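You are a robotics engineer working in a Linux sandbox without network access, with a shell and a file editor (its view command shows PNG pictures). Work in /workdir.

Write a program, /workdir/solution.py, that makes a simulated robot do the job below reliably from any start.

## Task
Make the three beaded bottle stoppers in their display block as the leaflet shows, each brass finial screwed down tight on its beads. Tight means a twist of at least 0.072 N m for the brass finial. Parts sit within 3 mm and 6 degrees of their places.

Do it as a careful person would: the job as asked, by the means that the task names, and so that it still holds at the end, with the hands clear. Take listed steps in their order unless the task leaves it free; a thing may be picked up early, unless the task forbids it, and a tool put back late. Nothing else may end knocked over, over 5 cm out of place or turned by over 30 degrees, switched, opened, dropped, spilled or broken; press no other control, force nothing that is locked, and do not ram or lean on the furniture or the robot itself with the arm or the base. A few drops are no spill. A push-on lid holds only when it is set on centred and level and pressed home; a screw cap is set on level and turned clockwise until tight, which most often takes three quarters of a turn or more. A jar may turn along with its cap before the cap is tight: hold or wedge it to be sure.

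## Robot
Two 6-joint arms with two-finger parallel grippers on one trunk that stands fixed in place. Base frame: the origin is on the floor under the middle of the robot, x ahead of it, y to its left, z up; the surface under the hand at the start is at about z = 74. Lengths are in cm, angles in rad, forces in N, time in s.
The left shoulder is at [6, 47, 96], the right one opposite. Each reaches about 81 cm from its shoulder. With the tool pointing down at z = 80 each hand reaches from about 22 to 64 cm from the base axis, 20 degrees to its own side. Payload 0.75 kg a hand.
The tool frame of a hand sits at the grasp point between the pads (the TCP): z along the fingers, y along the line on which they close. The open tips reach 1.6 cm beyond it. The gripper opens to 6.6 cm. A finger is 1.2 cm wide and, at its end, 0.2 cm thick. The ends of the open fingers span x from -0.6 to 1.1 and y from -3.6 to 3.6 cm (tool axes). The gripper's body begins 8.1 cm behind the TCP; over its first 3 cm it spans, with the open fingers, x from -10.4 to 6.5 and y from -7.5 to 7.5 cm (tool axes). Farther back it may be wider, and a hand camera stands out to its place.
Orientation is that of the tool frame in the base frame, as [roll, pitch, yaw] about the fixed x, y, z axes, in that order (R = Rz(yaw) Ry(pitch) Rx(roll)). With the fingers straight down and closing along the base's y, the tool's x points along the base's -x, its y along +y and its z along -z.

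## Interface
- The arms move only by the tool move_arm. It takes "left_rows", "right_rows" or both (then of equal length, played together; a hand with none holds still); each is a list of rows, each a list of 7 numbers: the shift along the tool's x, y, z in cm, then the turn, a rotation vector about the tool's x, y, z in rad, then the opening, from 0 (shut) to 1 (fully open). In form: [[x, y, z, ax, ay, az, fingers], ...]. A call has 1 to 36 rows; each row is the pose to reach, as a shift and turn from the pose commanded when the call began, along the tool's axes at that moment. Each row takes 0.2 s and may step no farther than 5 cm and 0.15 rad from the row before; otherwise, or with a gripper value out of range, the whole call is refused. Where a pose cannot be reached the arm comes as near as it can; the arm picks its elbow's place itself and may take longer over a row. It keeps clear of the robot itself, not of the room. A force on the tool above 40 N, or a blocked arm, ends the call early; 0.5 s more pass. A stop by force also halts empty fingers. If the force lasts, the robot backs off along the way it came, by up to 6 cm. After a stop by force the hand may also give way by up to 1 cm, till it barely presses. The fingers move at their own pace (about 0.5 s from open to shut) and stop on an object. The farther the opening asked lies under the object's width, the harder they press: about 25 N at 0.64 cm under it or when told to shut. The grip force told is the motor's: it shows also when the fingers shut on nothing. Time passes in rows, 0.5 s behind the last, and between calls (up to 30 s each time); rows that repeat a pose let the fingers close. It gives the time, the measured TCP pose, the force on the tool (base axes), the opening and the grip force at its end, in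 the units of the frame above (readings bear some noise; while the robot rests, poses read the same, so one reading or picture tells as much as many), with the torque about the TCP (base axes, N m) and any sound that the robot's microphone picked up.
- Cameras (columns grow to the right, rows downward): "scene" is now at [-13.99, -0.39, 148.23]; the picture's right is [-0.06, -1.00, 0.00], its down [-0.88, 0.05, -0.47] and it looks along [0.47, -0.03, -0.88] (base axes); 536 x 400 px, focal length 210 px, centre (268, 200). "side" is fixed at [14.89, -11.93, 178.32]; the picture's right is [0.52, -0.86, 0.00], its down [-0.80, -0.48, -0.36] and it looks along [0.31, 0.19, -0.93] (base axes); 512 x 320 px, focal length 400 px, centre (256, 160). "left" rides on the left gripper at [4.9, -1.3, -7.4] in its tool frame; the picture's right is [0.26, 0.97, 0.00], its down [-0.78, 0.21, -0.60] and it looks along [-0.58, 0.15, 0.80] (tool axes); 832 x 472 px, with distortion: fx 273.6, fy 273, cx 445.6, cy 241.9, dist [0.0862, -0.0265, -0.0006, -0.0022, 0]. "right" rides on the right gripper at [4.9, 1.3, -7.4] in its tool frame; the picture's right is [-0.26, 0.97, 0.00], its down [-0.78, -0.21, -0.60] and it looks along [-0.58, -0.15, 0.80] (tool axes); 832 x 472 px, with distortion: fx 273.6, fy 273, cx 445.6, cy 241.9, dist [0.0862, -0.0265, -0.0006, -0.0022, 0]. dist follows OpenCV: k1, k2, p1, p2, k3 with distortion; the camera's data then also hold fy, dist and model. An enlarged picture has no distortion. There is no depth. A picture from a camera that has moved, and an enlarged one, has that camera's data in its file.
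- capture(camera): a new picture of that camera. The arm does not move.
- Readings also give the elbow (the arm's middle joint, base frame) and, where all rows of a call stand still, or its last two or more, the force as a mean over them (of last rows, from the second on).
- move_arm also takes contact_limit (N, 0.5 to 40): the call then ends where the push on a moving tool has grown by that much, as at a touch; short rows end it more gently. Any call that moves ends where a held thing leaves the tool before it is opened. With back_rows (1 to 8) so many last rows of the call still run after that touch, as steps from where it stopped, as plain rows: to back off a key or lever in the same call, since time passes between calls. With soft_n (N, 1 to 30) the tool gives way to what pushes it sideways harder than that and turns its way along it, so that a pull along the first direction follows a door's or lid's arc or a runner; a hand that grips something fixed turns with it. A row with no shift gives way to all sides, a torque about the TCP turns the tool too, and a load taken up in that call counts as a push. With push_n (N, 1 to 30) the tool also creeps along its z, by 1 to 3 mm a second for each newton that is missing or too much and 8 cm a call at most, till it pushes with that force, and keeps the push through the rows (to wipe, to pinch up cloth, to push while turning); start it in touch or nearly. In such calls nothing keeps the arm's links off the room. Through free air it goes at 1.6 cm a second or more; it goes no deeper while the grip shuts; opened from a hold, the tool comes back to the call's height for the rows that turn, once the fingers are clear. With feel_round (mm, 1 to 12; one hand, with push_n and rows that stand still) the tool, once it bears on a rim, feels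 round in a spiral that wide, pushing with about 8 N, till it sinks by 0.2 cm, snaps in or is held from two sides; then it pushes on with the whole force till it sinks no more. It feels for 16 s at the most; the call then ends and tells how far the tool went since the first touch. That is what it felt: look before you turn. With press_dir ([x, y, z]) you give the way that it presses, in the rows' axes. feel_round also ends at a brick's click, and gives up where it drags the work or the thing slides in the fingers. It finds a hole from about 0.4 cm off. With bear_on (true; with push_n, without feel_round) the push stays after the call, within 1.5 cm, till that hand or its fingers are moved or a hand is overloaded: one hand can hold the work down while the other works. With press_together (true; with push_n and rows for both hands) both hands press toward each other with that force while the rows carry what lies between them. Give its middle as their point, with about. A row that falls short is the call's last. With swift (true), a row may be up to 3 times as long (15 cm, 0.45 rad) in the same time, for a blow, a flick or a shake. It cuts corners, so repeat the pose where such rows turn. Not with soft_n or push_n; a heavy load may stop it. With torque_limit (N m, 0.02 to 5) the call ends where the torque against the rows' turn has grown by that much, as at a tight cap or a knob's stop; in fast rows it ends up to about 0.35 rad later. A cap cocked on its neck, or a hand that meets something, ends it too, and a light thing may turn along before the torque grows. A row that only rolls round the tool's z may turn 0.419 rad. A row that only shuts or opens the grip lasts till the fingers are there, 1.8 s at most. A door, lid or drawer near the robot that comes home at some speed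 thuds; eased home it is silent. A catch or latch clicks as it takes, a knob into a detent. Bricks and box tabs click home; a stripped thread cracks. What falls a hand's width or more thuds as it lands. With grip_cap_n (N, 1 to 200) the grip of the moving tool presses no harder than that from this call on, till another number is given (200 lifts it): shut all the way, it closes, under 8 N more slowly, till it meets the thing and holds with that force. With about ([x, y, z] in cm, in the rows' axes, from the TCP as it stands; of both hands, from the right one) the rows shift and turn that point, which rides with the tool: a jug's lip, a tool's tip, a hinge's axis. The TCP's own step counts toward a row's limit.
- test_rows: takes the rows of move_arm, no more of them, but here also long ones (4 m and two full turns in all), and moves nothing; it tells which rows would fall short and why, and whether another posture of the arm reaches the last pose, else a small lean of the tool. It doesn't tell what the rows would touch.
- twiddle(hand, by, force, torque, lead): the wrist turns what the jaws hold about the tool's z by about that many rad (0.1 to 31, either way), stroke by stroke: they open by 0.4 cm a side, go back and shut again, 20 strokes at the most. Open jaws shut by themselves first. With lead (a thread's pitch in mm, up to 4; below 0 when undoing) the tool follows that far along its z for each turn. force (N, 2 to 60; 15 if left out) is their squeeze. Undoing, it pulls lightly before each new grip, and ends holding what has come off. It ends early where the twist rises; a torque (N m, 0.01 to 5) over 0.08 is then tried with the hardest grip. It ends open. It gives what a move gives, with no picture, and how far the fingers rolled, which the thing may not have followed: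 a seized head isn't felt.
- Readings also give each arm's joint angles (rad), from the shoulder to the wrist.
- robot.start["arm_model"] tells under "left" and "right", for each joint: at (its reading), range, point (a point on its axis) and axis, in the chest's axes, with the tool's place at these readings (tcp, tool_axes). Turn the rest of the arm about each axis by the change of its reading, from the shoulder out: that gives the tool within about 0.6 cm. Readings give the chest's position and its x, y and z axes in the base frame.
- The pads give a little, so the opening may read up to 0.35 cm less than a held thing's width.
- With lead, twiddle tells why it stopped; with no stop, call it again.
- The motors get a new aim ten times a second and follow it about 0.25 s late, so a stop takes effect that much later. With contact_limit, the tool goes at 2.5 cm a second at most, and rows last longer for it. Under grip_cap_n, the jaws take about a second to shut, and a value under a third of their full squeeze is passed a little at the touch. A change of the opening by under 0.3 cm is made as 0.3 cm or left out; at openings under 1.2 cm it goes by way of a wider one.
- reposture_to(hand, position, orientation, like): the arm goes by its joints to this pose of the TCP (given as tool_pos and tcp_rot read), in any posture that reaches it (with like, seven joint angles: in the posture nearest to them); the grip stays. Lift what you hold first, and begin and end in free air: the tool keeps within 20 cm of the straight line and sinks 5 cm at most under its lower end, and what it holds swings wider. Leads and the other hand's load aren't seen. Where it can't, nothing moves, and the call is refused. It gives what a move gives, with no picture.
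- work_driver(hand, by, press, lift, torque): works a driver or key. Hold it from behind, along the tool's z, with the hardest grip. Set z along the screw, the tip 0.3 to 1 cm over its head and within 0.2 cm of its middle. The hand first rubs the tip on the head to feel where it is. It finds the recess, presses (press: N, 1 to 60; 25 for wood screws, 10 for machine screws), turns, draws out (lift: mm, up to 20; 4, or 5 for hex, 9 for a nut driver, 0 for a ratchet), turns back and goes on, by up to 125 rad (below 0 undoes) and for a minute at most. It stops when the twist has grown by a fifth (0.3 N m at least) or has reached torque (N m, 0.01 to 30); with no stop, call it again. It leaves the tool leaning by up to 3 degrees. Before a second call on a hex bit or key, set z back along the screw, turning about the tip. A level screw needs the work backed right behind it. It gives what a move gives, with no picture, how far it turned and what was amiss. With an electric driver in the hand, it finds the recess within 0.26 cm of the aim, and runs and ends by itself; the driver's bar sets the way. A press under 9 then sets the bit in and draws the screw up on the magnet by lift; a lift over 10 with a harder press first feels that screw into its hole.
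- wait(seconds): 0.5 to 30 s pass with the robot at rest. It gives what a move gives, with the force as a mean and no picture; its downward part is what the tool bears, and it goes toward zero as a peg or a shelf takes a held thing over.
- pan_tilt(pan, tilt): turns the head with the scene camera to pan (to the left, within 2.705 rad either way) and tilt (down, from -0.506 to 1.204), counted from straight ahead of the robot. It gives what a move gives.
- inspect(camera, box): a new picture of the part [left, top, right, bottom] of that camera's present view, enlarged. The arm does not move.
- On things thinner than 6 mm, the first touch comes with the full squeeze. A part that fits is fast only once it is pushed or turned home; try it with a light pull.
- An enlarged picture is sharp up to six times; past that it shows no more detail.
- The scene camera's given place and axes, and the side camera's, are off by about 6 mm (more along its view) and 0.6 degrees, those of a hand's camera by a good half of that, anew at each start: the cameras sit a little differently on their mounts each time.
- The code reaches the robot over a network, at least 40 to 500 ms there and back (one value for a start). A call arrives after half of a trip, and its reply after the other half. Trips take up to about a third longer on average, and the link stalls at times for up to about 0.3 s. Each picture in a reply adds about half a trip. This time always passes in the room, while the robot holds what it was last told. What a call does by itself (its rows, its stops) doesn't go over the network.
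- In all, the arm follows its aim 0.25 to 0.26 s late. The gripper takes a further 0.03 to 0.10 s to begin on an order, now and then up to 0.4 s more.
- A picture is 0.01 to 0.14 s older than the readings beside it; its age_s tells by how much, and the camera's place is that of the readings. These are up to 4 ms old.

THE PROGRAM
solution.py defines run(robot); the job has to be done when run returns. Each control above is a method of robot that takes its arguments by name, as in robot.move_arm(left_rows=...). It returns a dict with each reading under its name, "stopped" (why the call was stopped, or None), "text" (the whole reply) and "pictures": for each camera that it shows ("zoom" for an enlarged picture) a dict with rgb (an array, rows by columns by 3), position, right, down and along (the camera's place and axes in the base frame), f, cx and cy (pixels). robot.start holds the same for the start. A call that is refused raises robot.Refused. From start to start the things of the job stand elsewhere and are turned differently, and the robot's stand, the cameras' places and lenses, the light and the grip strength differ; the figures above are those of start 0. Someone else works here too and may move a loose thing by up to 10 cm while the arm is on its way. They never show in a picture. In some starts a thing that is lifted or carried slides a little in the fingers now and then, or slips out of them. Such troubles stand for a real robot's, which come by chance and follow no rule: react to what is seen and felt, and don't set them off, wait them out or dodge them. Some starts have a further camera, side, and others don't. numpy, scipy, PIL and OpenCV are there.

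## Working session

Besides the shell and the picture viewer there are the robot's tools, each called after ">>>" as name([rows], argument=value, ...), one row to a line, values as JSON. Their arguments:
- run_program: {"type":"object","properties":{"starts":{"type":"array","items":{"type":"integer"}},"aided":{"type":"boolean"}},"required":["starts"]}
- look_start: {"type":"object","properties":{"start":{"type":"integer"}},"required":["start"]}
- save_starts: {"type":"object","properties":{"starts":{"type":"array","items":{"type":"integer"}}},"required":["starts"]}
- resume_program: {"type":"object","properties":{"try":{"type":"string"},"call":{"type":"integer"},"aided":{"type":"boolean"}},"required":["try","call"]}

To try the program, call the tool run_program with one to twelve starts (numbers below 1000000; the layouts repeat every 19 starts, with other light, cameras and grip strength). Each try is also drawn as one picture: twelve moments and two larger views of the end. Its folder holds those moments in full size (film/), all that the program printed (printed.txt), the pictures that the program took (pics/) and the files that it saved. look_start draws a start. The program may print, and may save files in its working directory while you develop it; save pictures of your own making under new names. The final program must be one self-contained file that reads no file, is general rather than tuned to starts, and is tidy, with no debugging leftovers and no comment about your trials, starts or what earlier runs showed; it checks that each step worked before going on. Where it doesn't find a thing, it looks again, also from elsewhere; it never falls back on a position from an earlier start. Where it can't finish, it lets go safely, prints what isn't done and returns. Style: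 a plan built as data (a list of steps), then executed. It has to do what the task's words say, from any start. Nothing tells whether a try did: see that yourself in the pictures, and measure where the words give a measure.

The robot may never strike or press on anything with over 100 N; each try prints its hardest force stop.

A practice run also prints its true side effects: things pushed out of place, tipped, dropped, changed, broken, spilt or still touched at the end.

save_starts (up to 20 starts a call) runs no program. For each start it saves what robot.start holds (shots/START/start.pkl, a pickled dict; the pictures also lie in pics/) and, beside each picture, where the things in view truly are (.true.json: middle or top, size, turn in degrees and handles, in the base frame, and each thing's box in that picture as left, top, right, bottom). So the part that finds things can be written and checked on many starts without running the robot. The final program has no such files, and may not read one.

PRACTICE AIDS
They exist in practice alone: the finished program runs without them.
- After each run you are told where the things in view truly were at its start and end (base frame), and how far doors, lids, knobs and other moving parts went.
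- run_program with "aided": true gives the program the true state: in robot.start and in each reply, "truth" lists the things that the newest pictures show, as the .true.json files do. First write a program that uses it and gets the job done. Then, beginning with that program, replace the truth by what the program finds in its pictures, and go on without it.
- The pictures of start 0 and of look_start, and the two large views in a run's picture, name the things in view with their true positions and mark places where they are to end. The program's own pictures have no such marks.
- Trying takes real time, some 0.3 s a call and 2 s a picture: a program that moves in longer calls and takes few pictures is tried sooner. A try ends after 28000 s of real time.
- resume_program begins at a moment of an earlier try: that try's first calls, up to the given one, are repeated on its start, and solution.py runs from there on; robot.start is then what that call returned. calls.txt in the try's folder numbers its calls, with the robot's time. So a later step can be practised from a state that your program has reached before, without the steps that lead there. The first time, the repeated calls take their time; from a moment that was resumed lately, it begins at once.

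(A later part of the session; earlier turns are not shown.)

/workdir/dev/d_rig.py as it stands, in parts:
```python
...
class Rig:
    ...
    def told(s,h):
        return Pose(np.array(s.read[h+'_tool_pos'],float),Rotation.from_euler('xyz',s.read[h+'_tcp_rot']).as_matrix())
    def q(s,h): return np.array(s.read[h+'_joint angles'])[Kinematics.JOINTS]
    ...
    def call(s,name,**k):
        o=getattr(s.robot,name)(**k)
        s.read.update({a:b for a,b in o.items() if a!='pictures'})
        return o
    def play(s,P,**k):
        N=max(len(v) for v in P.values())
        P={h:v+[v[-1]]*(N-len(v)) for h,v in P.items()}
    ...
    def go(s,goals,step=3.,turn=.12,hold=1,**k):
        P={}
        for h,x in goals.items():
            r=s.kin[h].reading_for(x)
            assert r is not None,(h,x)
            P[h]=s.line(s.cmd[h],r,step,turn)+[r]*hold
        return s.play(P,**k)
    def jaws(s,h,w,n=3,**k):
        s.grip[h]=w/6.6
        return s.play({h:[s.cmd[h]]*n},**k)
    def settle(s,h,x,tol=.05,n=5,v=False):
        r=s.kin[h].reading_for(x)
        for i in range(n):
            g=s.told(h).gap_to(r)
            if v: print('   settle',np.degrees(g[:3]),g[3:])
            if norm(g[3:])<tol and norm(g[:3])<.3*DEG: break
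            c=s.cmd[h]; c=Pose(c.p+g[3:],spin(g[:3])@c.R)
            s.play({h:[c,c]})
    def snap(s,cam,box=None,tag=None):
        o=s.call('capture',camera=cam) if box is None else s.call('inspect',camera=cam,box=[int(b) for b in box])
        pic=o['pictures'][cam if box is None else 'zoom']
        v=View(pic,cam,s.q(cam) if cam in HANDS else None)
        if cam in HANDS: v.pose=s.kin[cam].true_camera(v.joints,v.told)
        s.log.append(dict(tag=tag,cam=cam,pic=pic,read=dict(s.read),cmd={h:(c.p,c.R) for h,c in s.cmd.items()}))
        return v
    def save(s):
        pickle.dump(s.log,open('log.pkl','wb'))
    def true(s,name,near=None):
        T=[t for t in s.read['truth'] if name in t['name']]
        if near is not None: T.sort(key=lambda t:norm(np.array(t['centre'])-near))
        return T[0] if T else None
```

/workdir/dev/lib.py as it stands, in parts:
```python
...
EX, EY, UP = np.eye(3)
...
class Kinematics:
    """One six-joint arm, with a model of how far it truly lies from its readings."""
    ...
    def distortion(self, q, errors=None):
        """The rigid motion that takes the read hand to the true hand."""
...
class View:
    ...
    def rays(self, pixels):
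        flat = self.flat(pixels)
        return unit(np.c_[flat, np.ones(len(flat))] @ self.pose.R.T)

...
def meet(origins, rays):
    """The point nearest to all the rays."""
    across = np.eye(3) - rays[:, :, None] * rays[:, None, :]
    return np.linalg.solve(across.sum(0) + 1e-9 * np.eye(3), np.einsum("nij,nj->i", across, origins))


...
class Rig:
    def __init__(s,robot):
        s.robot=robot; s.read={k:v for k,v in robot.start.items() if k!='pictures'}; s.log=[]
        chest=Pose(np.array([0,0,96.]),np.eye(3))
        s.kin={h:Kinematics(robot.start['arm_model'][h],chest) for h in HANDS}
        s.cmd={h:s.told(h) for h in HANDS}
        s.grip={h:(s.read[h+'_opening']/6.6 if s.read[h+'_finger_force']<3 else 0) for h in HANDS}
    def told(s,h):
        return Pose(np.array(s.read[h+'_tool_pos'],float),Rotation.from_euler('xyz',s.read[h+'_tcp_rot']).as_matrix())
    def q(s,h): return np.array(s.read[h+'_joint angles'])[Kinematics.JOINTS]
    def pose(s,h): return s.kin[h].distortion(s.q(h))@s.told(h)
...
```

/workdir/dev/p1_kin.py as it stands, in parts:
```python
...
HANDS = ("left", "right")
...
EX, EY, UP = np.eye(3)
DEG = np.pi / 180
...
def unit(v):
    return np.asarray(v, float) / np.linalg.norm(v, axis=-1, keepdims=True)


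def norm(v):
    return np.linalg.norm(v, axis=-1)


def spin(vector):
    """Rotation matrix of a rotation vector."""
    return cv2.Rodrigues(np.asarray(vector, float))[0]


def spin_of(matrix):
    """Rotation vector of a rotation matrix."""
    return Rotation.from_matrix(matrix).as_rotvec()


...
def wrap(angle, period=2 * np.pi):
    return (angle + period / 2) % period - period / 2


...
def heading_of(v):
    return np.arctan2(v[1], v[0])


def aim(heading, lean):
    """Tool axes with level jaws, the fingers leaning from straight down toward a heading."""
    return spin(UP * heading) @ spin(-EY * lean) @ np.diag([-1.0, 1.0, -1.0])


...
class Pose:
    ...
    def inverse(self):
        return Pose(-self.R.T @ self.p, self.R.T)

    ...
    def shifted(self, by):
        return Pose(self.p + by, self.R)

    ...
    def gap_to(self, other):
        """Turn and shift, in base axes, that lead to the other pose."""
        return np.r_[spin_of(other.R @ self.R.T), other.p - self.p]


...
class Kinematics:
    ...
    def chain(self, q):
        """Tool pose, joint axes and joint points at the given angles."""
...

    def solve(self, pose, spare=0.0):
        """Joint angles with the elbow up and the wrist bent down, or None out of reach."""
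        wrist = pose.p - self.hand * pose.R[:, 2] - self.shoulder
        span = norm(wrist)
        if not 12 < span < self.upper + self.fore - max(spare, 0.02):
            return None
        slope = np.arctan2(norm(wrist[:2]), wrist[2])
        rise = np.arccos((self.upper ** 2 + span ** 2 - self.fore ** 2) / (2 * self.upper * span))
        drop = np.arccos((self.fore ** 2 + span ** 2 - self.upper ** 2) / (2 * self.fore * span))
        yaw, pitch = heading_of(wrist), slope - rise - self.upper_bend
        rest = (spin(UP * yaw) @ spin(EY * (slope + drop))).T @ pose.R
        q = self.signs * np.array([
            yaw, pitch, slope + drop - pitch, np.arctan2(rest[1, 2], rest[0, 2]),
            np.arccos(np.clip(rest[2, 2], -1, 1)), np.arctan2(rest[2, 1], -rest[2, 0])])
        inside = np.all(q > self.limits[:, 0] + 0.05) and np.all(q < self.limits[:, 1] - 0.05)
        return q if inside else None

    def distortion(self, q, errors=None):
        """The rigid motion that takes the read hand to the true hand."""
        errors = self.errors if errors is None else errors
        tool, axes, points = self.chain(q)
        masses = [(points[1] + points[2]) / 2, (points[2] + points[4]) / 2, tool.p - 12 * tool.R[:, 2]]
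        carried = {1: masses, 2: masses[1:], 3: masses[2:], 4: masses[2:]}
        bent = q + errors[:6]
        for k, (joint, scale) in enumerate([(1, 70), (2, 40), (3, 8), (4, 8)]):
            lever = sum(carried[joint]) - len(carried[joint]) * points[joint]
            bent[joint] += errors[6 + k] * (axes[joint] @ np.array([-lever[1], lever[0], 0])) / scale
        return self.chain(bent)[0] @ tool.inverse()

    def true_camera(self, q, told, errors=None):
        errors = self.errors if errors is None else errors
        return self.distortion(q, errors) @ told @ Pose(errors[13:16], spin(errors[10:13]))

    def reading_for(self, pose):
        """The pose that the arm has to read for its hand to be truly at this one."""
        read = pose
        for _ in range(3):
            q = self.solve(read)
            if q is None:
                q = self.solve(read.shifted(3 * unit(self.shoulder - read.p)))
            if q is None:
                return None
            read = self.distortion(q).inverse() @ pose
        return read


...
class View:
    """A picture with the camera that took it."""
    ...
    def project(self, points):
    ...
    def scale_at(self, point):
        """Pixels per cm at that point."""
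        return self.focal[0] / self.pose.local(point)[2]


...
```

```bash
cd /workdir/dev; cp ../runs/005_start3/cal.pkl cal3.pkl; cp ../runs/005_start10/cal.pkl cal10.pkl; cp ../runs/005_start4/cal.pkl cal4.pkl
cat >> d_rig.py <<'E'
    def load(s,n):
        for h,e in pickle.load(open(f'/workdir/dev/cal{n}.pkl','rb')).items(): s.kin[h].errors=e
    def zoom(s,h,X,span,tag=None):
        """enlarged picture about a point, span cm across the short side"""
        if h in HANDS:
            pic=s.robot.start['pictures'].get(h) or s.base[h]
            v=View(pic,h); 
            mount=MOUNT[h]
            v.pose=s.kin[h].true_camera(s.q(h),s.told(h)@mount)
        u=v.project(X); r=max(span*v.scale_at(X)/2,39.5)
        box=[u[0]-r*1.76,u[1]-r,u[0]+r*1.76,u[1]+r]
        box=np.clip(box,0,[832,472,832,472])
        return s.snap(h,box,tag)
def mount(sg):
    R=np.array([[.26*sg,.97,0],[-.78,.21*sg,-.6],[-.58,.15*sg,.8]]).T
    return Pose(np.array([4.9,-1.3*sg,-7.4]),spin(spin_of(R)))
MOUNT={'left':mount(1),'right':mount(-1)}
def PP(x,y,z,a,t): return Pose(np.array([x,y,z],float),aim(a*DEG,t*DEG))
E
cat > e3.py <<'E'
def run(robot):
    b=Rig(robot); b.load(3)
    b.base=pickle.load(open('/workdir/shots/3/start.pkl','rb'))['pictures']
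    try:
        b.go({'left':PP(30,25,95,-30,0),'right':PP(45,-24,92,0,0)})
        b.go({'right':PP(53,-24,83,0,0)},hold=3); b.zoom('right',np.array([52,-24,76.5]),12,'stem top')
        b.go({'right':PP(50,-22,82,80,15)},hold=3); b.zoom('right',np.array([52,-24,76.5]),8,'stem side')
        b.go({'right':PP(49,-22,81,30,25)},hold=3); b.zoom('right',np.array([52,-24,76.5]),8,'stem obl')
        b.go({'right':PP(43,-33,81,20,25)},hold=3); b.zoom('right',np.array([41.9,-33.2,76.1]),3,'finial')
        b.go({'right':PP(50,-6,85,45,10)},hold=3); b.zoom('right',np.array([52,-5.5,79.4]),7,'hole')
        b.go({'right':PP(30,-25,95,30,0)})
        b.go({'left':PP(41,9,82,-45,25)},hold=3); b.zoom('left',np.array([40.8,12.2,76.1]),3,'round'); b.zoom('left',np.array([38.9,3.1,76.1]),3,'barrel')
        b.go({'left':PP(30,4,82,-45,25)},hold=3); b.zoom('left',np.array([29.6,3.2,76.1]),3,'cube')
        b.go({'left':PP(36,10,90,-90,0),'right':PP(36,-22,98,90,55)},hold=3); b.snap('right',tag='grip front')
        b.go({'left':PP(36,10,90,0,0)},hold=3); b.snap('right',tag='grip side')
        b.jaws('left',2.0); b.snap('right',tag='grip side 2'); b.snap('left',tag='own 2')
        b.go({'left':PP(36,10,90,-90,0)},hold=3); b.snap('right',tag='grip front 2')
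    finally:
        b.save()
E
cat p1_kin.py p2_calib.py d_rig.py e3.py > ../solution.py; cat p1_kin.py p2_calib.py d_rig.py > lib.py
cat > sheet.py <<'E'
import sys,pickle,numpy as np
from PIL import Image,ImageDraw
def sheet(ims,out='/workdir/pics/a.png',cols=2,w=832,labels=None):
    ims=[Image.fromarray(i) if isinstance(i,np.ndarray) else i for i in ims]
    ims=[i.resize((w,int(i.height*w/i.width)),Image.LANCZOS) for i in ims]
    h=max(i.height for i in ims); W=Image.new('RGB',(w*cols,h*((len(ims)+cols-1)//cols)))
    for k,i in enumerate(ims):
        W.paste(i,((k%cols)*w,(k//cols)*h))
        if labels: ImageDraw.Draw(W).text(((k%cols)*w+3,(k//cols)*h+3),str(labels[k]),fill=(255,255,0))
    W.save(out)
if __name__=='__main__':
    L=pickle.load(open(f'/workdir/runs/{sys.argv[1]}/log.pkl','rb'))
    idx=eval(sys.argv[2]) if len(sys.argv)>2 else range(len(L))
    cols=int(sys.argv[3]) if len(sys.argv)>3 else 2
    sheet([L[i]['pic']['rgb'] for i in idx],cols=cols,w=min(832,1664//cols),labels=[f"{i} {L[i]['tag']}" for i in idx])
E
```

```text
(no output)
```

>>> run_program(starts=[3], aided=true)

```text
start 3: the program ran to its end; ended at 40 s after 26 calls; force stops 0; side effects: none; picture: runs/006_start3/film.png
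truly, at the start (base frame, cm): stopper stem middle [52.1, -18.0, 76.5], turned -90.0 degrees; teal cube bead middle [29.6, 3.2, 76.1], turned 7.0 degrees; white round bead middle [40.8, 12.2, 76.1], turned 173.0 degrees; pink barrel bead middle [59.9, 5.6, 76.1], turned -135.0 degrees; stopper stem middle [52.1, -24.2, 76.5], turned -90.0 degrees; purple cube bead middle [56.7, 26.2, 76.1], turned -86.0 degrees; yellow round bead middle [53.7, 38.1, 76.1], turned -136.0 degrees; teal barrel bead middle [38.9, 3.1, 76.1], turned 164.0 degrees; stopper stem middle [52.1, -30.4, 76.5], turned -90.0 degrees; pink cube bead middle [48.7, 40.1, 76.1], turned 111.0 degrees; blue round bead middle [43.5, 6.4, 76.1], turned -137.0 degrees; white barrel bead middle [38.3, -1.0, 76.1], turned -29.0 degrees; brass finial middle [49.4, -34.6, 76.1], turned -102.0 degrees; brass finial middle [38.3, 7.6, 76.1], turned -130.0 degrees; brass finial middle [41.9, -33.2, 76.1], turned 64.0 degrees; beige project board middle [45.5, 1.0, 75.1], turned -90.0 degrees
truly, at the end (base frame, cm): stopper stem middle [52.1, -18.0, 76.5], turned -90.0 degrees; teal cube bead middle [29.6, 3.2, 76.1], turned 7.0 degrees; white round bead middle [40.8, 12.2, 76.1], turned 173.0 degrees; pink barrel bead middle [59.9, 5.6, 76.1], turned -135.0 degrees; stopper stem middle [52.1, -24.2, 76.5], turned -90.0 degrees; purple cube bead middle [56.7, 26.2, 76.1], turned -86.0 degrees; yellow round bead middle [53.7, 38.1, 76.1], turned -136.0 degrees; teal barrel bead middle [38.9, 3.1, 76.1], turned 164.0 degrees; stopper stem middle [52.1, -30.4, 76.5], turned -90.0 degrees; pink cube bead middle [48.7, 40.1, 76.1], turned 111.0 degrees; blue round bead middle [43.5, 6.4, 76.1], turned -137.0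 degrees; white barrel bead middle [38.3, -1.0, 76.1], turned -29.0 degrees; brass finial middle [49.4, -34.6, 76.1], turned -102.0 degrees; brass finial middle [37.2, 13.9, 76.1], turned -111.0 degrees; brass finial middle [41.9, -33.2, 76.1], turned 64.0 degrees; beige project board middle [45.5, 1.0, 75.1], turned -90.0 degrees
```

```bash
cd /workdir/dev; python3 sheet.py 006_start3 "range(8)"; cp ../pics/a.png ../pics/b.png; python3 sheet.py 006_start3 "[8,9,10,11,12]"
```

```text
(no output)
```

View /workdir/pics/b.png

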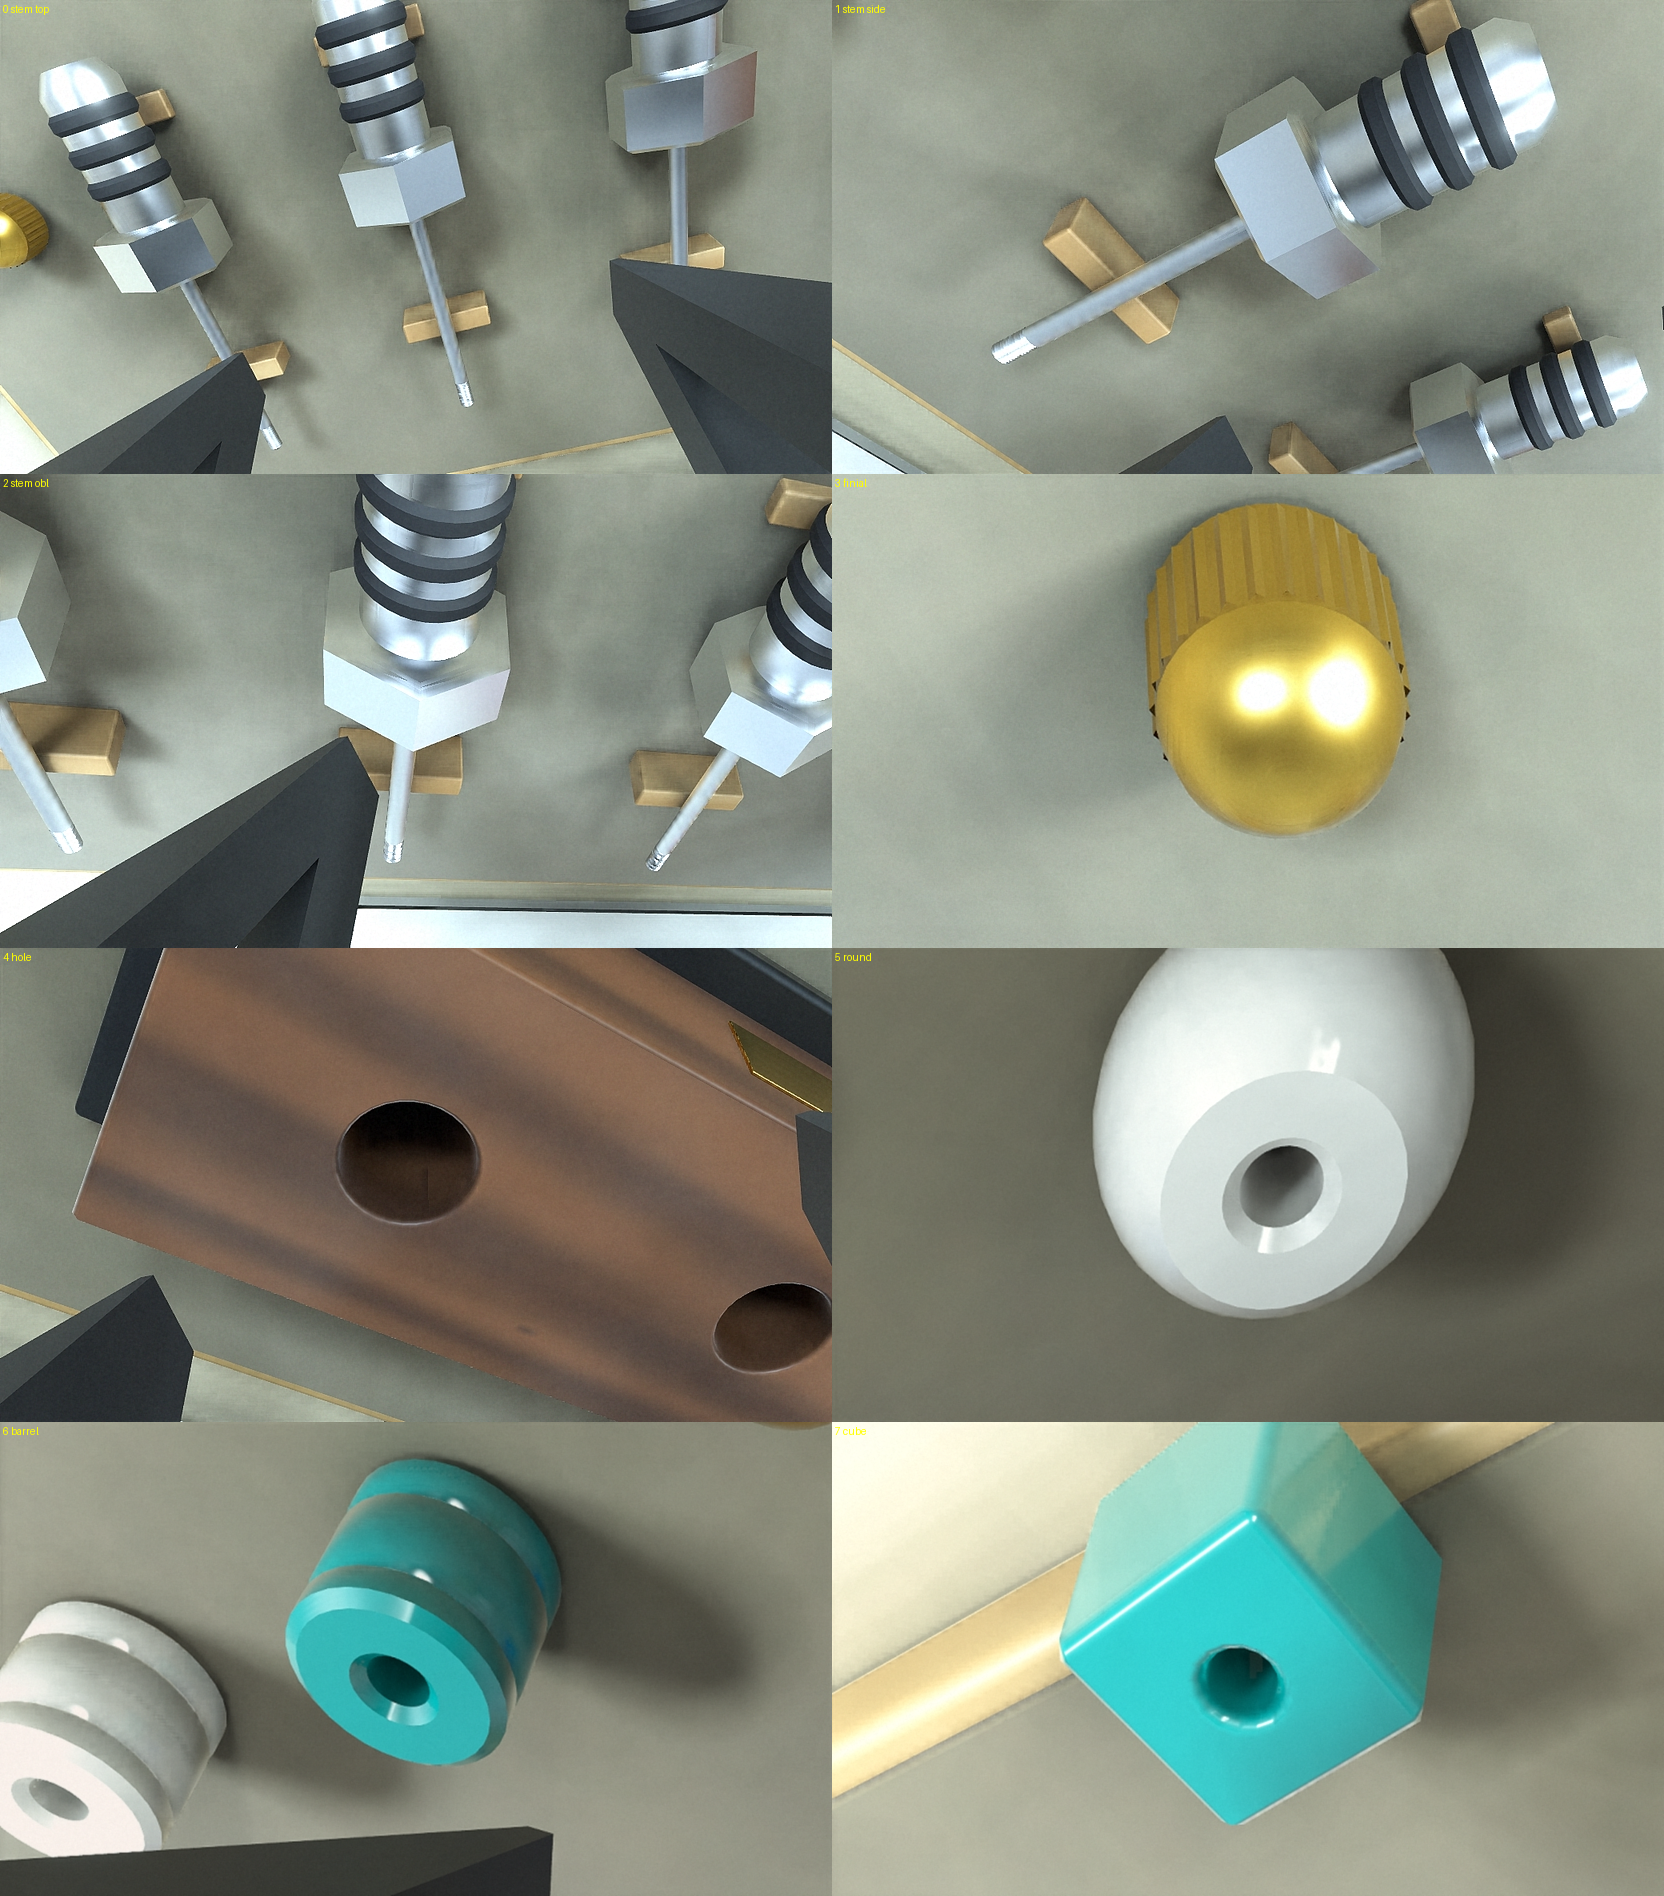

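View /workdir/pics/a.png

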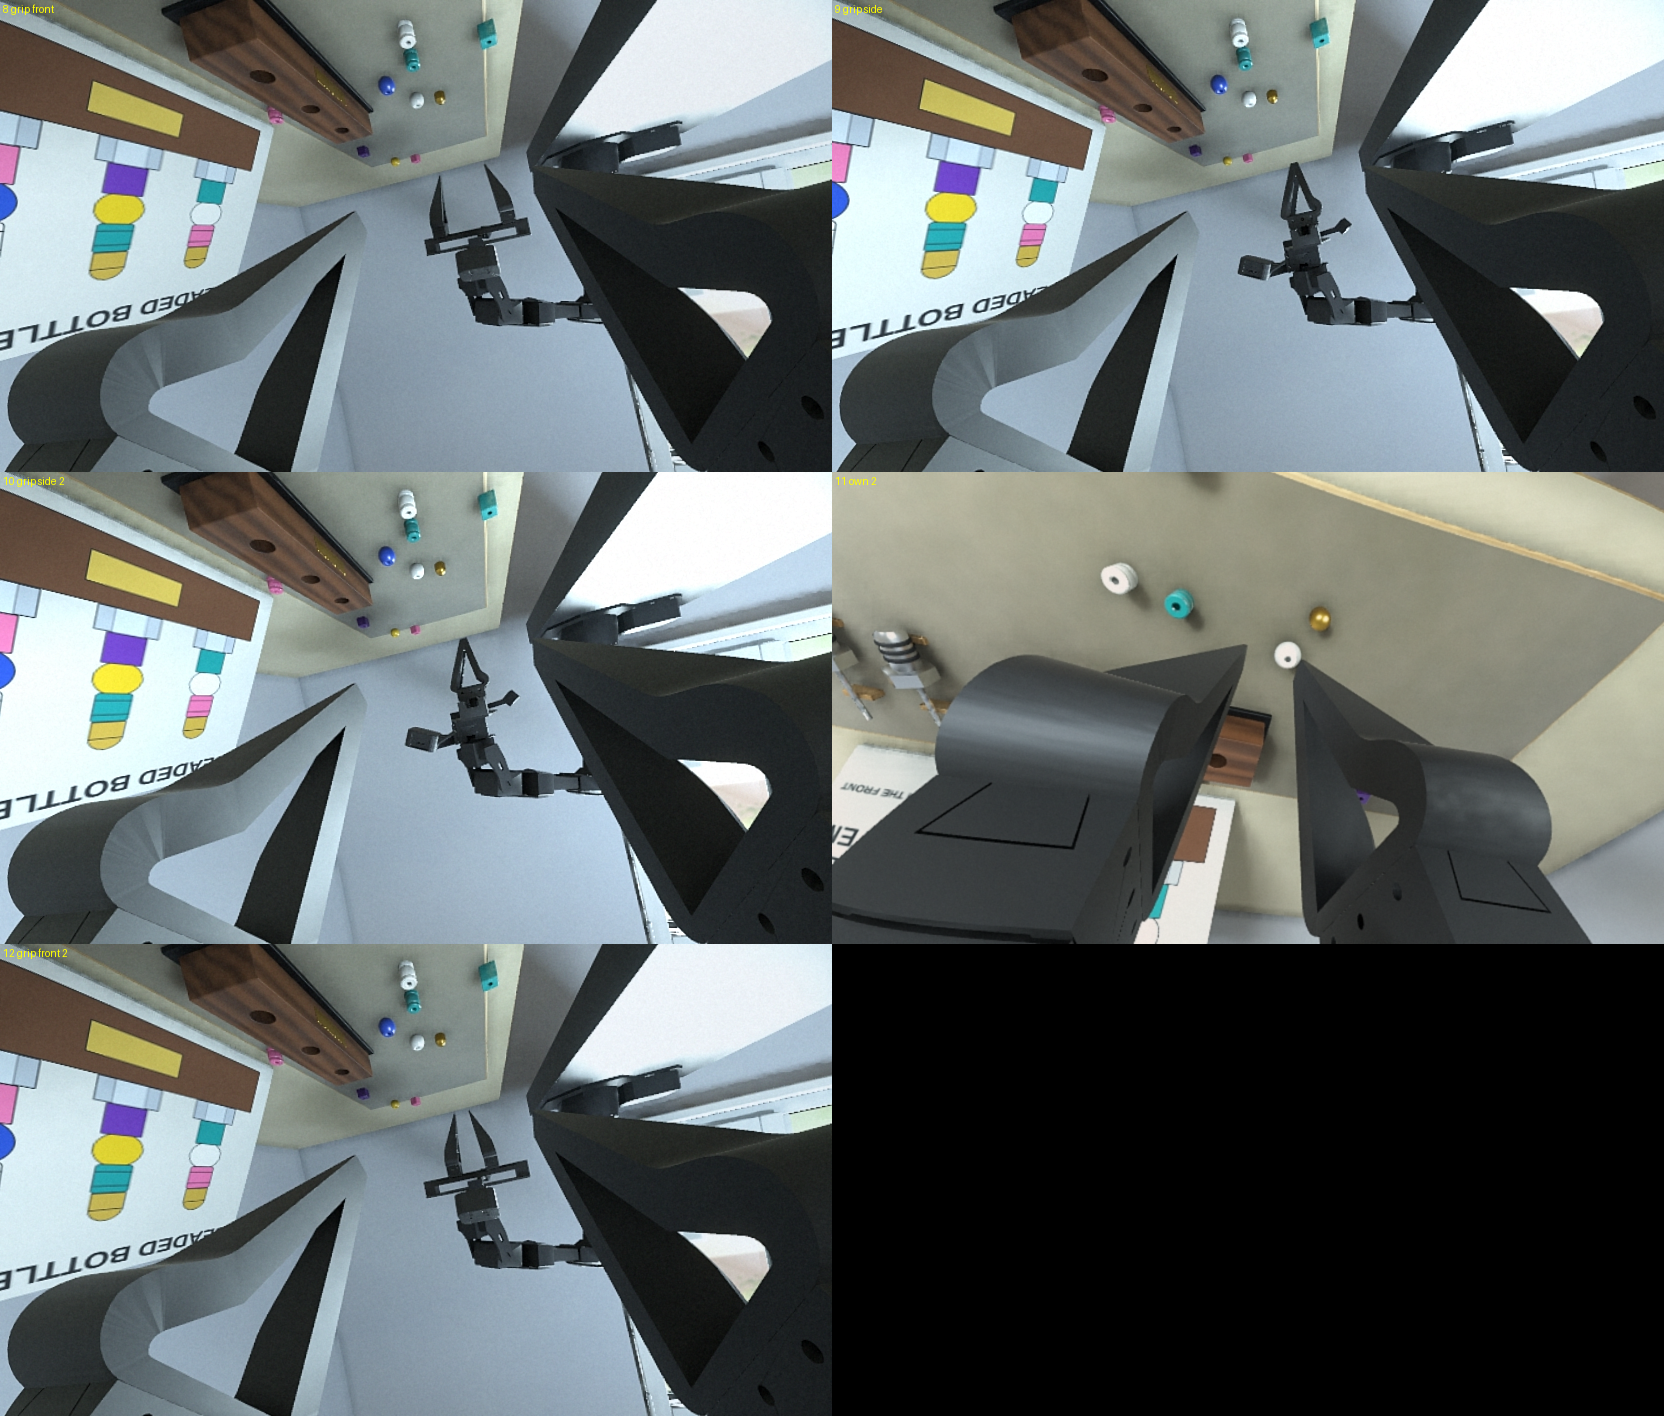

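```bash
cd /workdir/dev; cat > dv.py <<'E'
from lib import *
from sheet import sheet
def load(run,cal=None):
    L=pickle.load(open(f'/workdir/runs/{run}/log.pkl','rb'))
    am=L[0]['read']['arm_model']
    kin={h:Kinematics(am[h],Pose(np.array([0,0,96.]),np.eye(3))) for h in HANDS}
    if cal is not None:
        for h,e in pickle.load(open(f'/workdir/dev/cal{cal}.pkl','rb')).items(): kin[h].errors=e
    V=[]
    for l in L:
        v=View(l['pic'],l['cam'],np.array(l['read'][l['cam']+'_joint angles'])[Kinematics.JOINTS] if l['cam'] in HANDS else None)
        if l['cam'] in HANDS: v.pose=kin[l['cam']].true_camera(v.joints,v.told)
        v.tool={h:kin[h].distortion(np.array(l['read'][h+'_joint angles'])[Kinematics.JOINTS])@Pose(np.array(l['read'][h+'_tool_pos']),Rotation.from_euler('xyz',l['read'][h+'_tcp_rot']).as_matrix()) for h in HANDS}
        V.append(v)
    return L,V,kin
def ortho(v,o,a,b,ra,rb,s=50,grid=1,gain=1):
    A,B=np.meshgrid(np.arange(ra[0]*s,ra[1]*s)/s,np.arange(rb[0]*s,rb[1]*s)/s)
    U=v.project(np.array(o)+A[...,None]*a+B[...,None]*b).astype(np.float32)
    im=cv2.convertScaleAbs(cv2.remap(v.rgb,U[...,0],U[...,1],cv2.INTER_LINEAR),alpha=gain)
    for x in np.arange(np.ceil(ra[0]),ra[1],grid):
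        u=int((x-ra[0])*s); im[::3,u]=(255,0,0); cv2.putText(im,'%g'%x,(u+1,12),0,.4,(255,255,0))
    for x in np.arange(np.ceil(rb[0]),rb[1],grid):
        u=int((x-rb[0])*s); im[u,::3]=(255,0,0); cv2.putText(im,'%g'%x,(1,u-2),0,.4,(255,255,0))
    return im
E
python3 - <<'E'
from dv import *
L,V,kin=load('006_start3',3)
tri=lambda *a:meet(np.array([V[i].pose.p for i,_ in a]),np.array([V[i].rays(u)[0] for i,u in a]))
print('tip',tri((0,(467,404)),(1,(997-832,356)),(2,(392,860-474))))
print('hex top corner rod side',tri((0,(410,224)),(2,(413,750-474))),'plug side',tri((0,(397,165)),(2,(414,700-474))))
T=V[10].tool['left'];T2=V[12].tool['left']
ims=[ortho(V[1],[0,0,76.3],EX,EY,(45.5,58.5),(-27,-21),64),ortho(V[4],[0,0,79.2],EY,EX,(-12,1),(48,56),64),
 ortho(V[10],T.p,T.R[:,2],T.R[:,0],(-24,3),(-13,9),30,2,1.6),ortho(V[12],T2.p,T2.R[:,2],T2.R[:,1],(-24,3),(-11,11),30,2,1.6)]
sheet(ims)
E
```

```text
tip [ 57.44 -24.02  76.3 ]
hex top corner rod side [ 51.44 -24.04  77.63] plug side [ 50.2  -24.04  77.66]
```

View /workdir/pics/a.png

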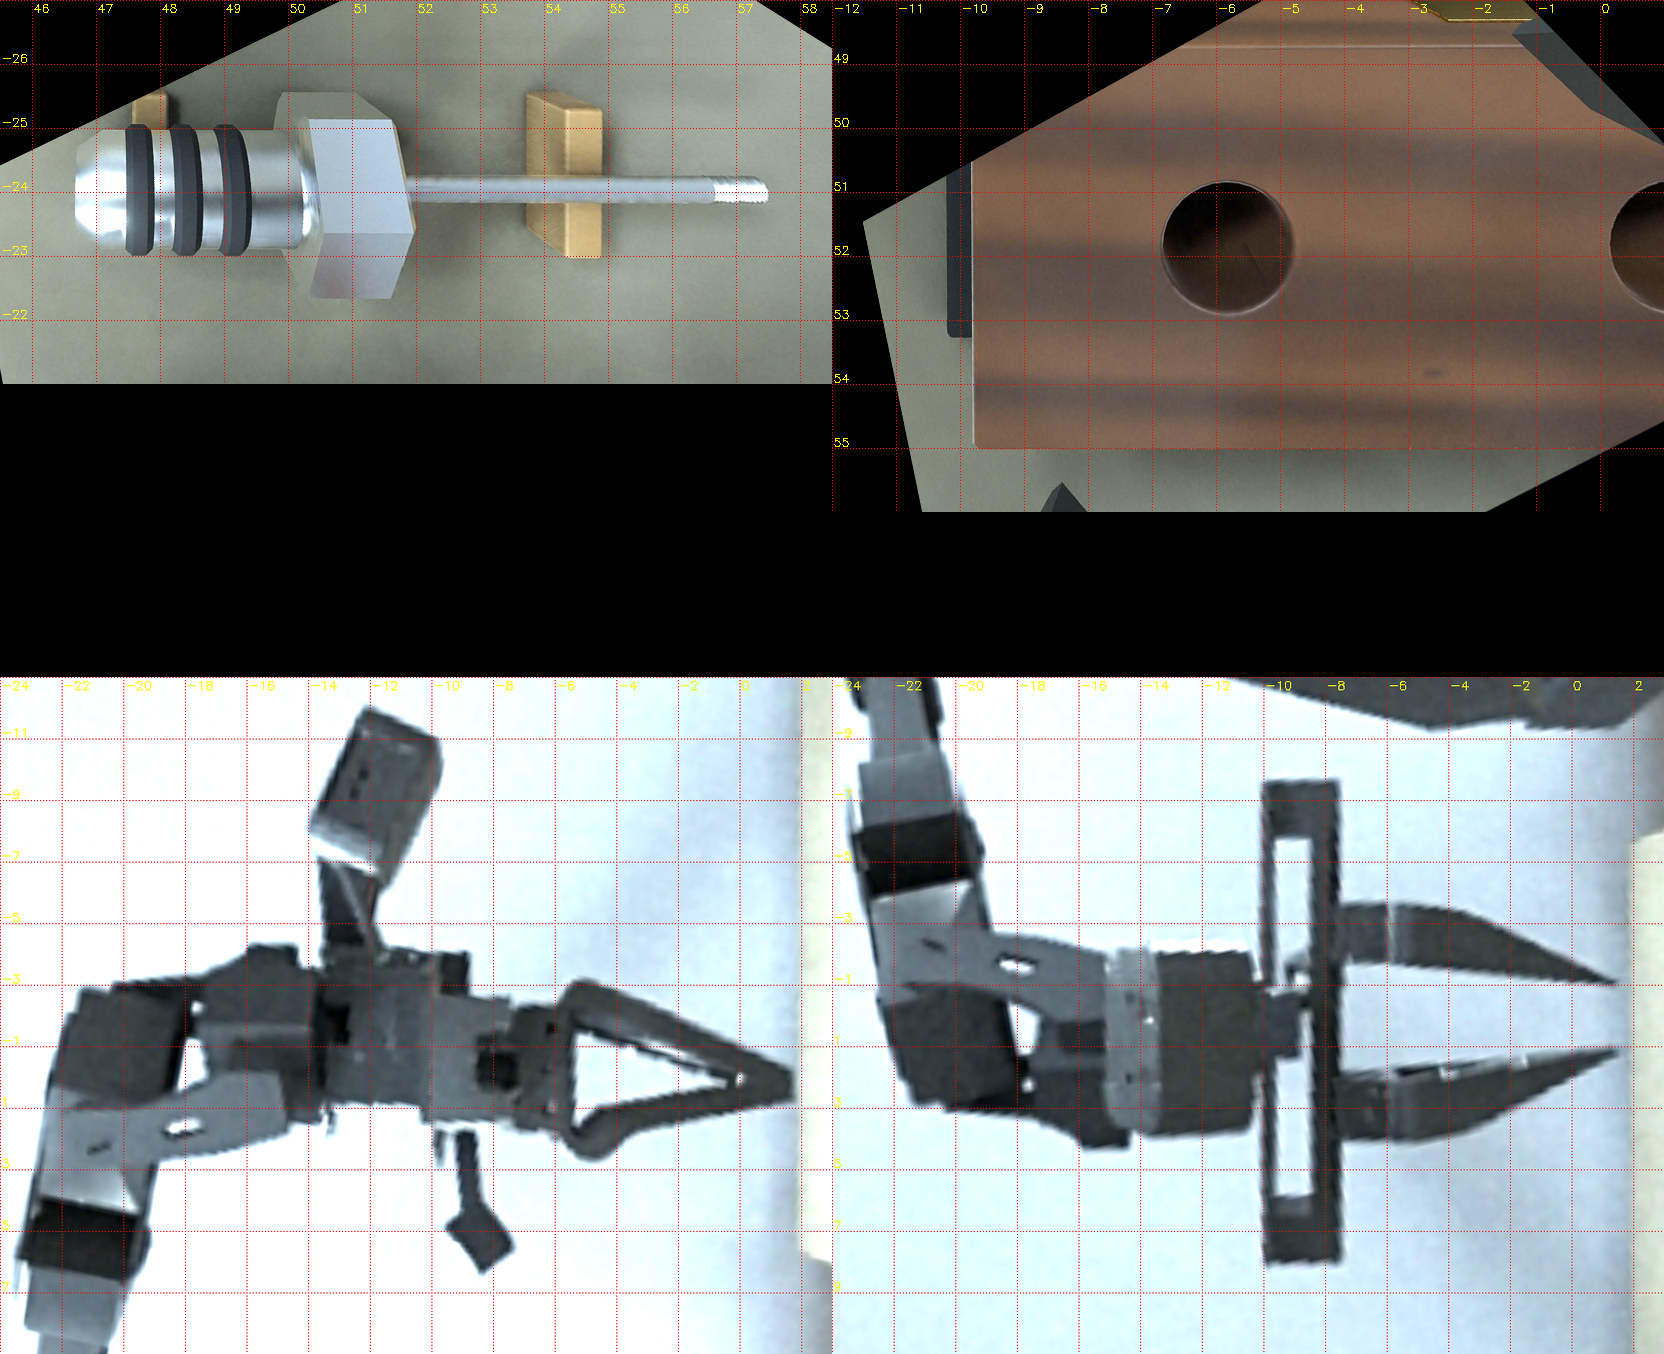

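```bash
cd /workdir/dev; python3 - <<'E'
s=open('p1_kin.py').read()
old=s[s.index('    def solve(self'):s.index('    def distortion')]
new='''    def solutions(self, pose, spare=0.0):
        """The elbow-up joint angles that reach a pose, with the wrist bent either way."""
        wrist = pose.p - self.hand * pose.R[:, 2] - self.shoulder
        span = norm(wrist)
        if not 12 < span < self.upper + self.fore - max(spare, 0.02):
            return []
        slope = np.arctan2(norm(wrist[:2]), wrist[2])
        rise = np.arccos((self.upper ** 2 + span ** 2 - self.fore ** 2) / (2 * self.upper * span))
        drop = np.arccos((self.fore ** 2 + span ** 2 - self.upper ** 2) / (2 * self.fore * span))
        yaw, pitch = heading_of(wrist), slope - rise - self.upper_bend
        rest = (spin(UP * yaw) @ spin(EY * (slope + drop))).T @ pose.R
        roll, twist = np.arctan2(rest[1, 2], rest[0, 2]), np.arctan2(rest[2, 1], -rest[2, 0])
        bend = np.arccos(np.clip(rest[2, 2], -1, 1))
        wrists = [(roll, bend, twist), (wrap(roll + np.pi), -bend, wrap(twist + np.pi))]
        found = [self.signs * np.array([yaw, pitch, slope + drop - pitch, *w]) for w in wrists]
        return [q for q in found if np.all(q > self.limits[:, 0] + 0.05) and np.all(q < self.limits[:, 1] - 0.05)]

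    def solve(self, pose, near, spare=0.0):
        """The solution nearest to the given angles, or None out of reach."""
        return min(self.solutions(pose, spare), key=lambda q: norm(q - near), default=None)

'''
s=s.replace(old,new)
s=s.replace('def reading_for(self, pose):','def reading_for(self, pose, near):').replace('q = self.solve(read)','q = self.solve(read, near)').replace('unit(self.shoulder - read.p)))','unit(self.shoulder - read.p)), near)')
open('p1_kin.py','w').write(s)
s=open('d_rig.py').read()
s=s.replace('reading_for(x)','reading_for(x,s.q(h))')
s=s.replace("    def jaws(","""    def travel(s,h,x,near=None,hold=2,**k):
        K=s.kin[h]; q0=K.solve(s.cmd[h],s.q(h)); near=q0 if near is None else np.array(near)
        r=K.reading_for(x,near); q1=K.solve(r,near); print('travel',q0,q1)
        for n in range(2,80):
            P=[K.chain(q0+(q1-q0)*t)[0] for t in np.linspace(0,1,n)]
            G=np.array([a.gap_to(c) for a,c in zip(P,P[1:])])
            if norm(G[:,3:]).max()<4 and norm(G[:,:3]).max()<.12 and abs(q1-q0).max()/n<.15: break
        print('  lowest',min(p.p[2] for p in P))
        return s.play({h:P[1:]+[r]*hold},**k)
    def show(s,h,name=None,near=None,tag=''):
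        T=s.pose(h); r=s.read
        print(tag,'t',r['clock'],'tcp',T.p,'open',r[h+'_opening'],r[h+'_finger_force'],'F',r[h+'_force'],'T',r[h+'_wrist_torque'],r['stopped'] or '',{k:v for k,v in r.items() if 'sound' in k or 'hear' in k})
        if name:
            t=s.true(name,T.p if near is None else near)
            if t: print('     ',t['name'],t['centre'],'yaw',t['yaw'],'tilt',t['tilt'])
    def jaws(""")
s=s.replace("        o=getattr(s.robot,name)(**k)\n","        o=getattr(s.robot,name)(**k)\n        x=[l for l in o['text'].split('\\n') if not l.startswith(('clock','left_','right_','left joints','right joints','chest','head','taken')) and 'has an f' not in l]\n        if x: print('   >>',name,x)\n")
open('d_rig.py','w').write(s)
E
cat > mk.sh <<'E'
cd /workdir/dev; cat p1_kin.py p2_calib.py d_rig.py > lib.py; cat lib.py $1 > ../solution.py
E
cat > e4.py <<'E'
def run(robot):
    b=Rig(robot); b.load(3)
    b.base=pickle.load(open('/workdir/shots/3/start.pkl','rb'))['pictures']
    R='right'
    try:
        b.go({'left':PP(34,22,88,-55,35),'right':PP(45,-24,92,0,0)})
        hexc=np.array([50.85,-24.04,76.28])
        G=Pose(hexc+[0.35,0,0.62],aim(0,-20*DEG))
        b.jaws(R,4.2)
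        b.go({R:G.shifted([0,0,5])}); b.go({R:G.shifted([0,0,1])},step=1.5); b.settle(R,G.shifted([0,0,1]),v=True)
        b.go({R:G},step=.5); b.settle(R,G,v=True)
        b.zoom(R,hexc,6,'pre'); b.show(R,'stem',tag='pre')
        b.jaws(R,0,5); b.show(R,'stem',tag='closed')
        T=b.pose(R); inhand=T.inverse()@Pose(hexc,spin(EY*np.pi/2))
        b.zoom(R,hexc,6,'closed')
        b.go({R:G.shifted([0,0,4])},step=1); b.show(R,'stem',tag='lifted')
        b.go({R:PP(45,-22,92,0,-10)},step=2)
        hole=np.array([51.85,-5.85,79.2])
        up=Pose(hole+[0,0,.62],spin(UP*10*DEG))@inhand.inverse()
        b.travel(R,up.shifted([-5,-3,10])); b.show(R,'stem',tag='turned')
        b.go({R:up.shifted([0,0,5.5])},step=2); b.go({R:up.shifted([0,0,4.2])},step=.5); b.settle(R,up.shifted([0,0,4.2]),v=True)
        b.zoom(R,hole+[0,0,2],7,'above'); b.zoom('left',hole+[0,0,3],12,'above L'); b.show(R,'stem',tag='above')
        for z in (3.5,3,2.5,2,1.5,1,.5,0):
            b.go({R:up.shifted([0,0,z])},step=.25); b.show(R,'stem',tag='down %g'%z)
        b.zoom('left',hole+[0,0,3],12,'in L')
        b.jaws(R,4.2,5); b.show(R,'stem',tag='open')
        b.go({R:up.shifted([0,0,1.5])},step=1)
        b.go({R:up.shifted([-6,-1,5])},step=1.5); b.show(R,'stem',tag='away')
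        b.zoom('left',hole+[0,0,3],12,'end L'); b.zoom(R,hole+[0,0,3],12,'end')
    finally:
        b.save()
E
sh mk.sh e4.py
```

```text
(no output)
```

>>> run_program(starts=[3], aided=true)

```text
start 3: the program ran to its end; ended at 55 s after 44 calls; force stops 0; side effects: none; picture: runs/007_start3/film.png
truly, at the start (base frame, cm): stopper stem middle [52.1, -18.0, 76.5], turned -90.0 degrees; teal cube bead middle [29.6, 3.2, 76.1], turned 7.0 degrees; white round bead middle [40.8, 12.2, 76.1], turned 173.0 degrees; pink barrel bead middle [59.9, 5.6, 76.1], turned -135.0 degrees; stopper stem middle [52.1, -24.2, 76.5], turned -90.0 degrees; purple cube bead middle [56.7, 26.2, 76.1], turned -86.0 degrees; yellow round bead middle [53.7, 38.1, 76.1], turned -136.0 degrees; teal barrel bead middle [38.9, 3.1, 76.1], turned 164.0 degrees; stopper stem middle [52.1, -30.4, 76.5], turned -90.0 degrees; pink cube bead middle [48.7, 40.1, 76.1], turned 111.0 degrees; blue round bead middle [43.5, 6.4, 76.1], turned -137.0 degrees; white barrel bead middle [38.3, -1.0, 76.1], turned -29.0 degrees; brass finial middle [49.4, -34.6, 76.1], turned -102.0 degrees; brass finial middle [38.3, 7.6, 76.1], turned -130.0 degrees; brass finial middle [41.9, -33.2, 76.1], turned 64.0 degrees; beige project board middle [45.5, 1.0, 75.1], turned -90.0 degrees
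truly, at the end (base frame, cm): stopper stem middle [52.1, -18.0, 76.5], turned -90.0 degrees; teal cube bead middle [29.6, 3.2, 76.1], turned 7.0 degrees; white round bead middle [40.8, 12.2, 76.1], turned 173.0 degrees; pink barrel bead middle [59.9, 5.6, 76.1], turned -135.0 degrees; stopper stem middle [52.0, -6.0, 81.5], turned -79.0 degrees; purple cube bead middle [56.7, 26.2, 76.1], turned -86.0 degrees; yellow round bead middle [53.7, 38.1, 76.1], turned -136.0 degrees; teal barrel bead middle [38.9, 3.1, 76.1], turned 164.0 degrees; stopper stem middle [52.1, -30.4, 76.5], turned -90.0 degrees; pink cube bead middle [48.7, 40.1, 76.1], turned 111.0 degrees; blue round bead middle [43.5, 6.4, 76.1], turned -137.0 degrees; white barrel bead middle [38.3, -1.0, 76.1], turned -29.0 degrees; brass finial middle [49.4, -34.6, 76.1], turned -102.0 degrees; brass finial middle [38.3, 7.6, 76.1], turned -130.0 degrees; brass finial middle [41.9, -33.2, 76.1], turned 64.0 degrees; display block middle [52.0, 1.0, 77.3], turned -90.0 degrees
ed t 21.0 tcp [ 50.93 -24.13  76.87] open 2.89 23.2 F [-3.6, -1.1, -0.1] T [0.01, -0.13, 0.01]  {}
      stopper stem [52.1, -24.4, 76.6] yaw -91.0 tilt 90
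lifted t 22.8 tcp [ 50.66 -24.13  79.31] open 2.89 22.9 F [1.3, 1.1, -2.7] T [0.04, -0.08, 0.03]  {}
      stopper stem [51.8, -24.4, 79.1] yaw -91.0 tilt 91
travel [0.52 0.52 1.3  0.11 1.48 0.5 ] [ 1.    0.53  1.85 -1.84  0.82  2.34]
  lowest 89.14980069798463
turned t 30.0 tcp [46.42 -8.96 89.97] open 2.89 23.2 F [-0.1, 1.9, -1.6] T [0.01, -0.03, -0.04]  {}
      stopper stem [46.9, -9.2, 91.3] yaw -81.0 tilt 0
   settle [ 0.24 -0.66  0.05] [0.26 0.03 0.13]
   settle [-0.24 -0.21 -0.05] [ 0.   -0.01 -0.03]
   settle [-0.33  0.47 -0.22] [-0.08 -0.05 -0.17]
   settle [ 0.33 -0.    0.47] [-0.11  0.13  0.09]
   settle [-0.16  0.2   0.21] [-0.15 -0.04 -0.02]
above t 38.1 tcp [51.42 -5.96 84.11] open 2.89 23.3 F [-0.2, 2.0, -1.5] T [0.01, 0.07, 0.01]  {}
      stopper stem [51.9, -6.2, 85.4] yaw -81.0 tilt 0
down 3.5 t 39.9 tcp [51.33 -6.05 83.63] open 2.89 23.1 F [-1.4, -1.4, 0.2] T [0.02, 0.0, -0.02]  {}
      stopper stem [51.8, -6.2, 85.0] yaw -81.0 tilt 0
down 3 t 41.1 tcp [51.27 -6.06 83.11] open 2.89 22.8 F [-0.4, -1.9, 1.4] T [0.0, 0.0, 0.02]  {}
      stopper stem [51.8, -6.3, 84.4] yaw -81.0 tilt 0
down 2.5 t 42.3 tcp [51.33 -5.96 82.9 ] open 2.89 22.8 F [-0.3, -1.9, 4.2] T [0.04, 0.03, 0.06]  {}
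      stopper stem [51.9, -6.2, 84.2] yaw -81.0 tilt 0
down 2 t 43.5 tcp [51.29 -5.92 82.35] open 2.89 23.0 F [0.8, -0.7, 1.2] T [0.06, -0.05, 0.02]  {}
      stopper stem [51.7, -6.1, 83.7] yaw -80.0 tilt 3
down 1.5 t 44.7 tcp [51.27 -5.93 81.76] open 2.89 23.3 F [0.4, -1.1, 2.6] T [0.07, 0.01, 0.04]  {}
      stopper stem [51.7, -6.1, 83.1] yaw -80.0 tilt 4
down 1 t 45.9 tcp [51.3  -5.91 81.3 ] open 2.89 22.9 F [0.7, 0.1, 2.7] T [0.05, 0.01, 0.04]  {}
      stopper stem [51.7, -6.1, 82.6] yaw -80.0 tilt 4
down 0.5 t 47.2 tcp [51.34 -5.9  80.84] open 2.89 22.8 F [0.4, -1.2, 3.7] T [0.04, 0.08, 0.03]  {}
      stopper stem [51.7, -6.1, 82.2] yaw -80.0 tilt 4
down 0 t 48.4 tcp [51.36 -5.89 80.66] open 2.89 23.4 F [-4.3, -4.6, 6.2] T [0.02, 0.15, 0.06]  {}
      stopper stem [51.8, -6.1, 82.0] yaw -80.0 tilt 4
open t 51.6 tcp [51.36 -5.91 80.67] open 4.19 0.1 F [0.4, -0.1, 0.8] T [-0.03, -0.08, -0.03]  {}
      stopper stem [52.0, -6.0, 81.5] yaw -79.0 tilt 0
away t 54.7 tcp [45.37 -6.99 84.05] open 4.19 0.1 F [1.9, 2.4, -2.2] T [-0.01, 0.04, 0.07]  {}
      stopper stem [52.0, -6.0, 81.5] yaw -79.0 tilt 0
```

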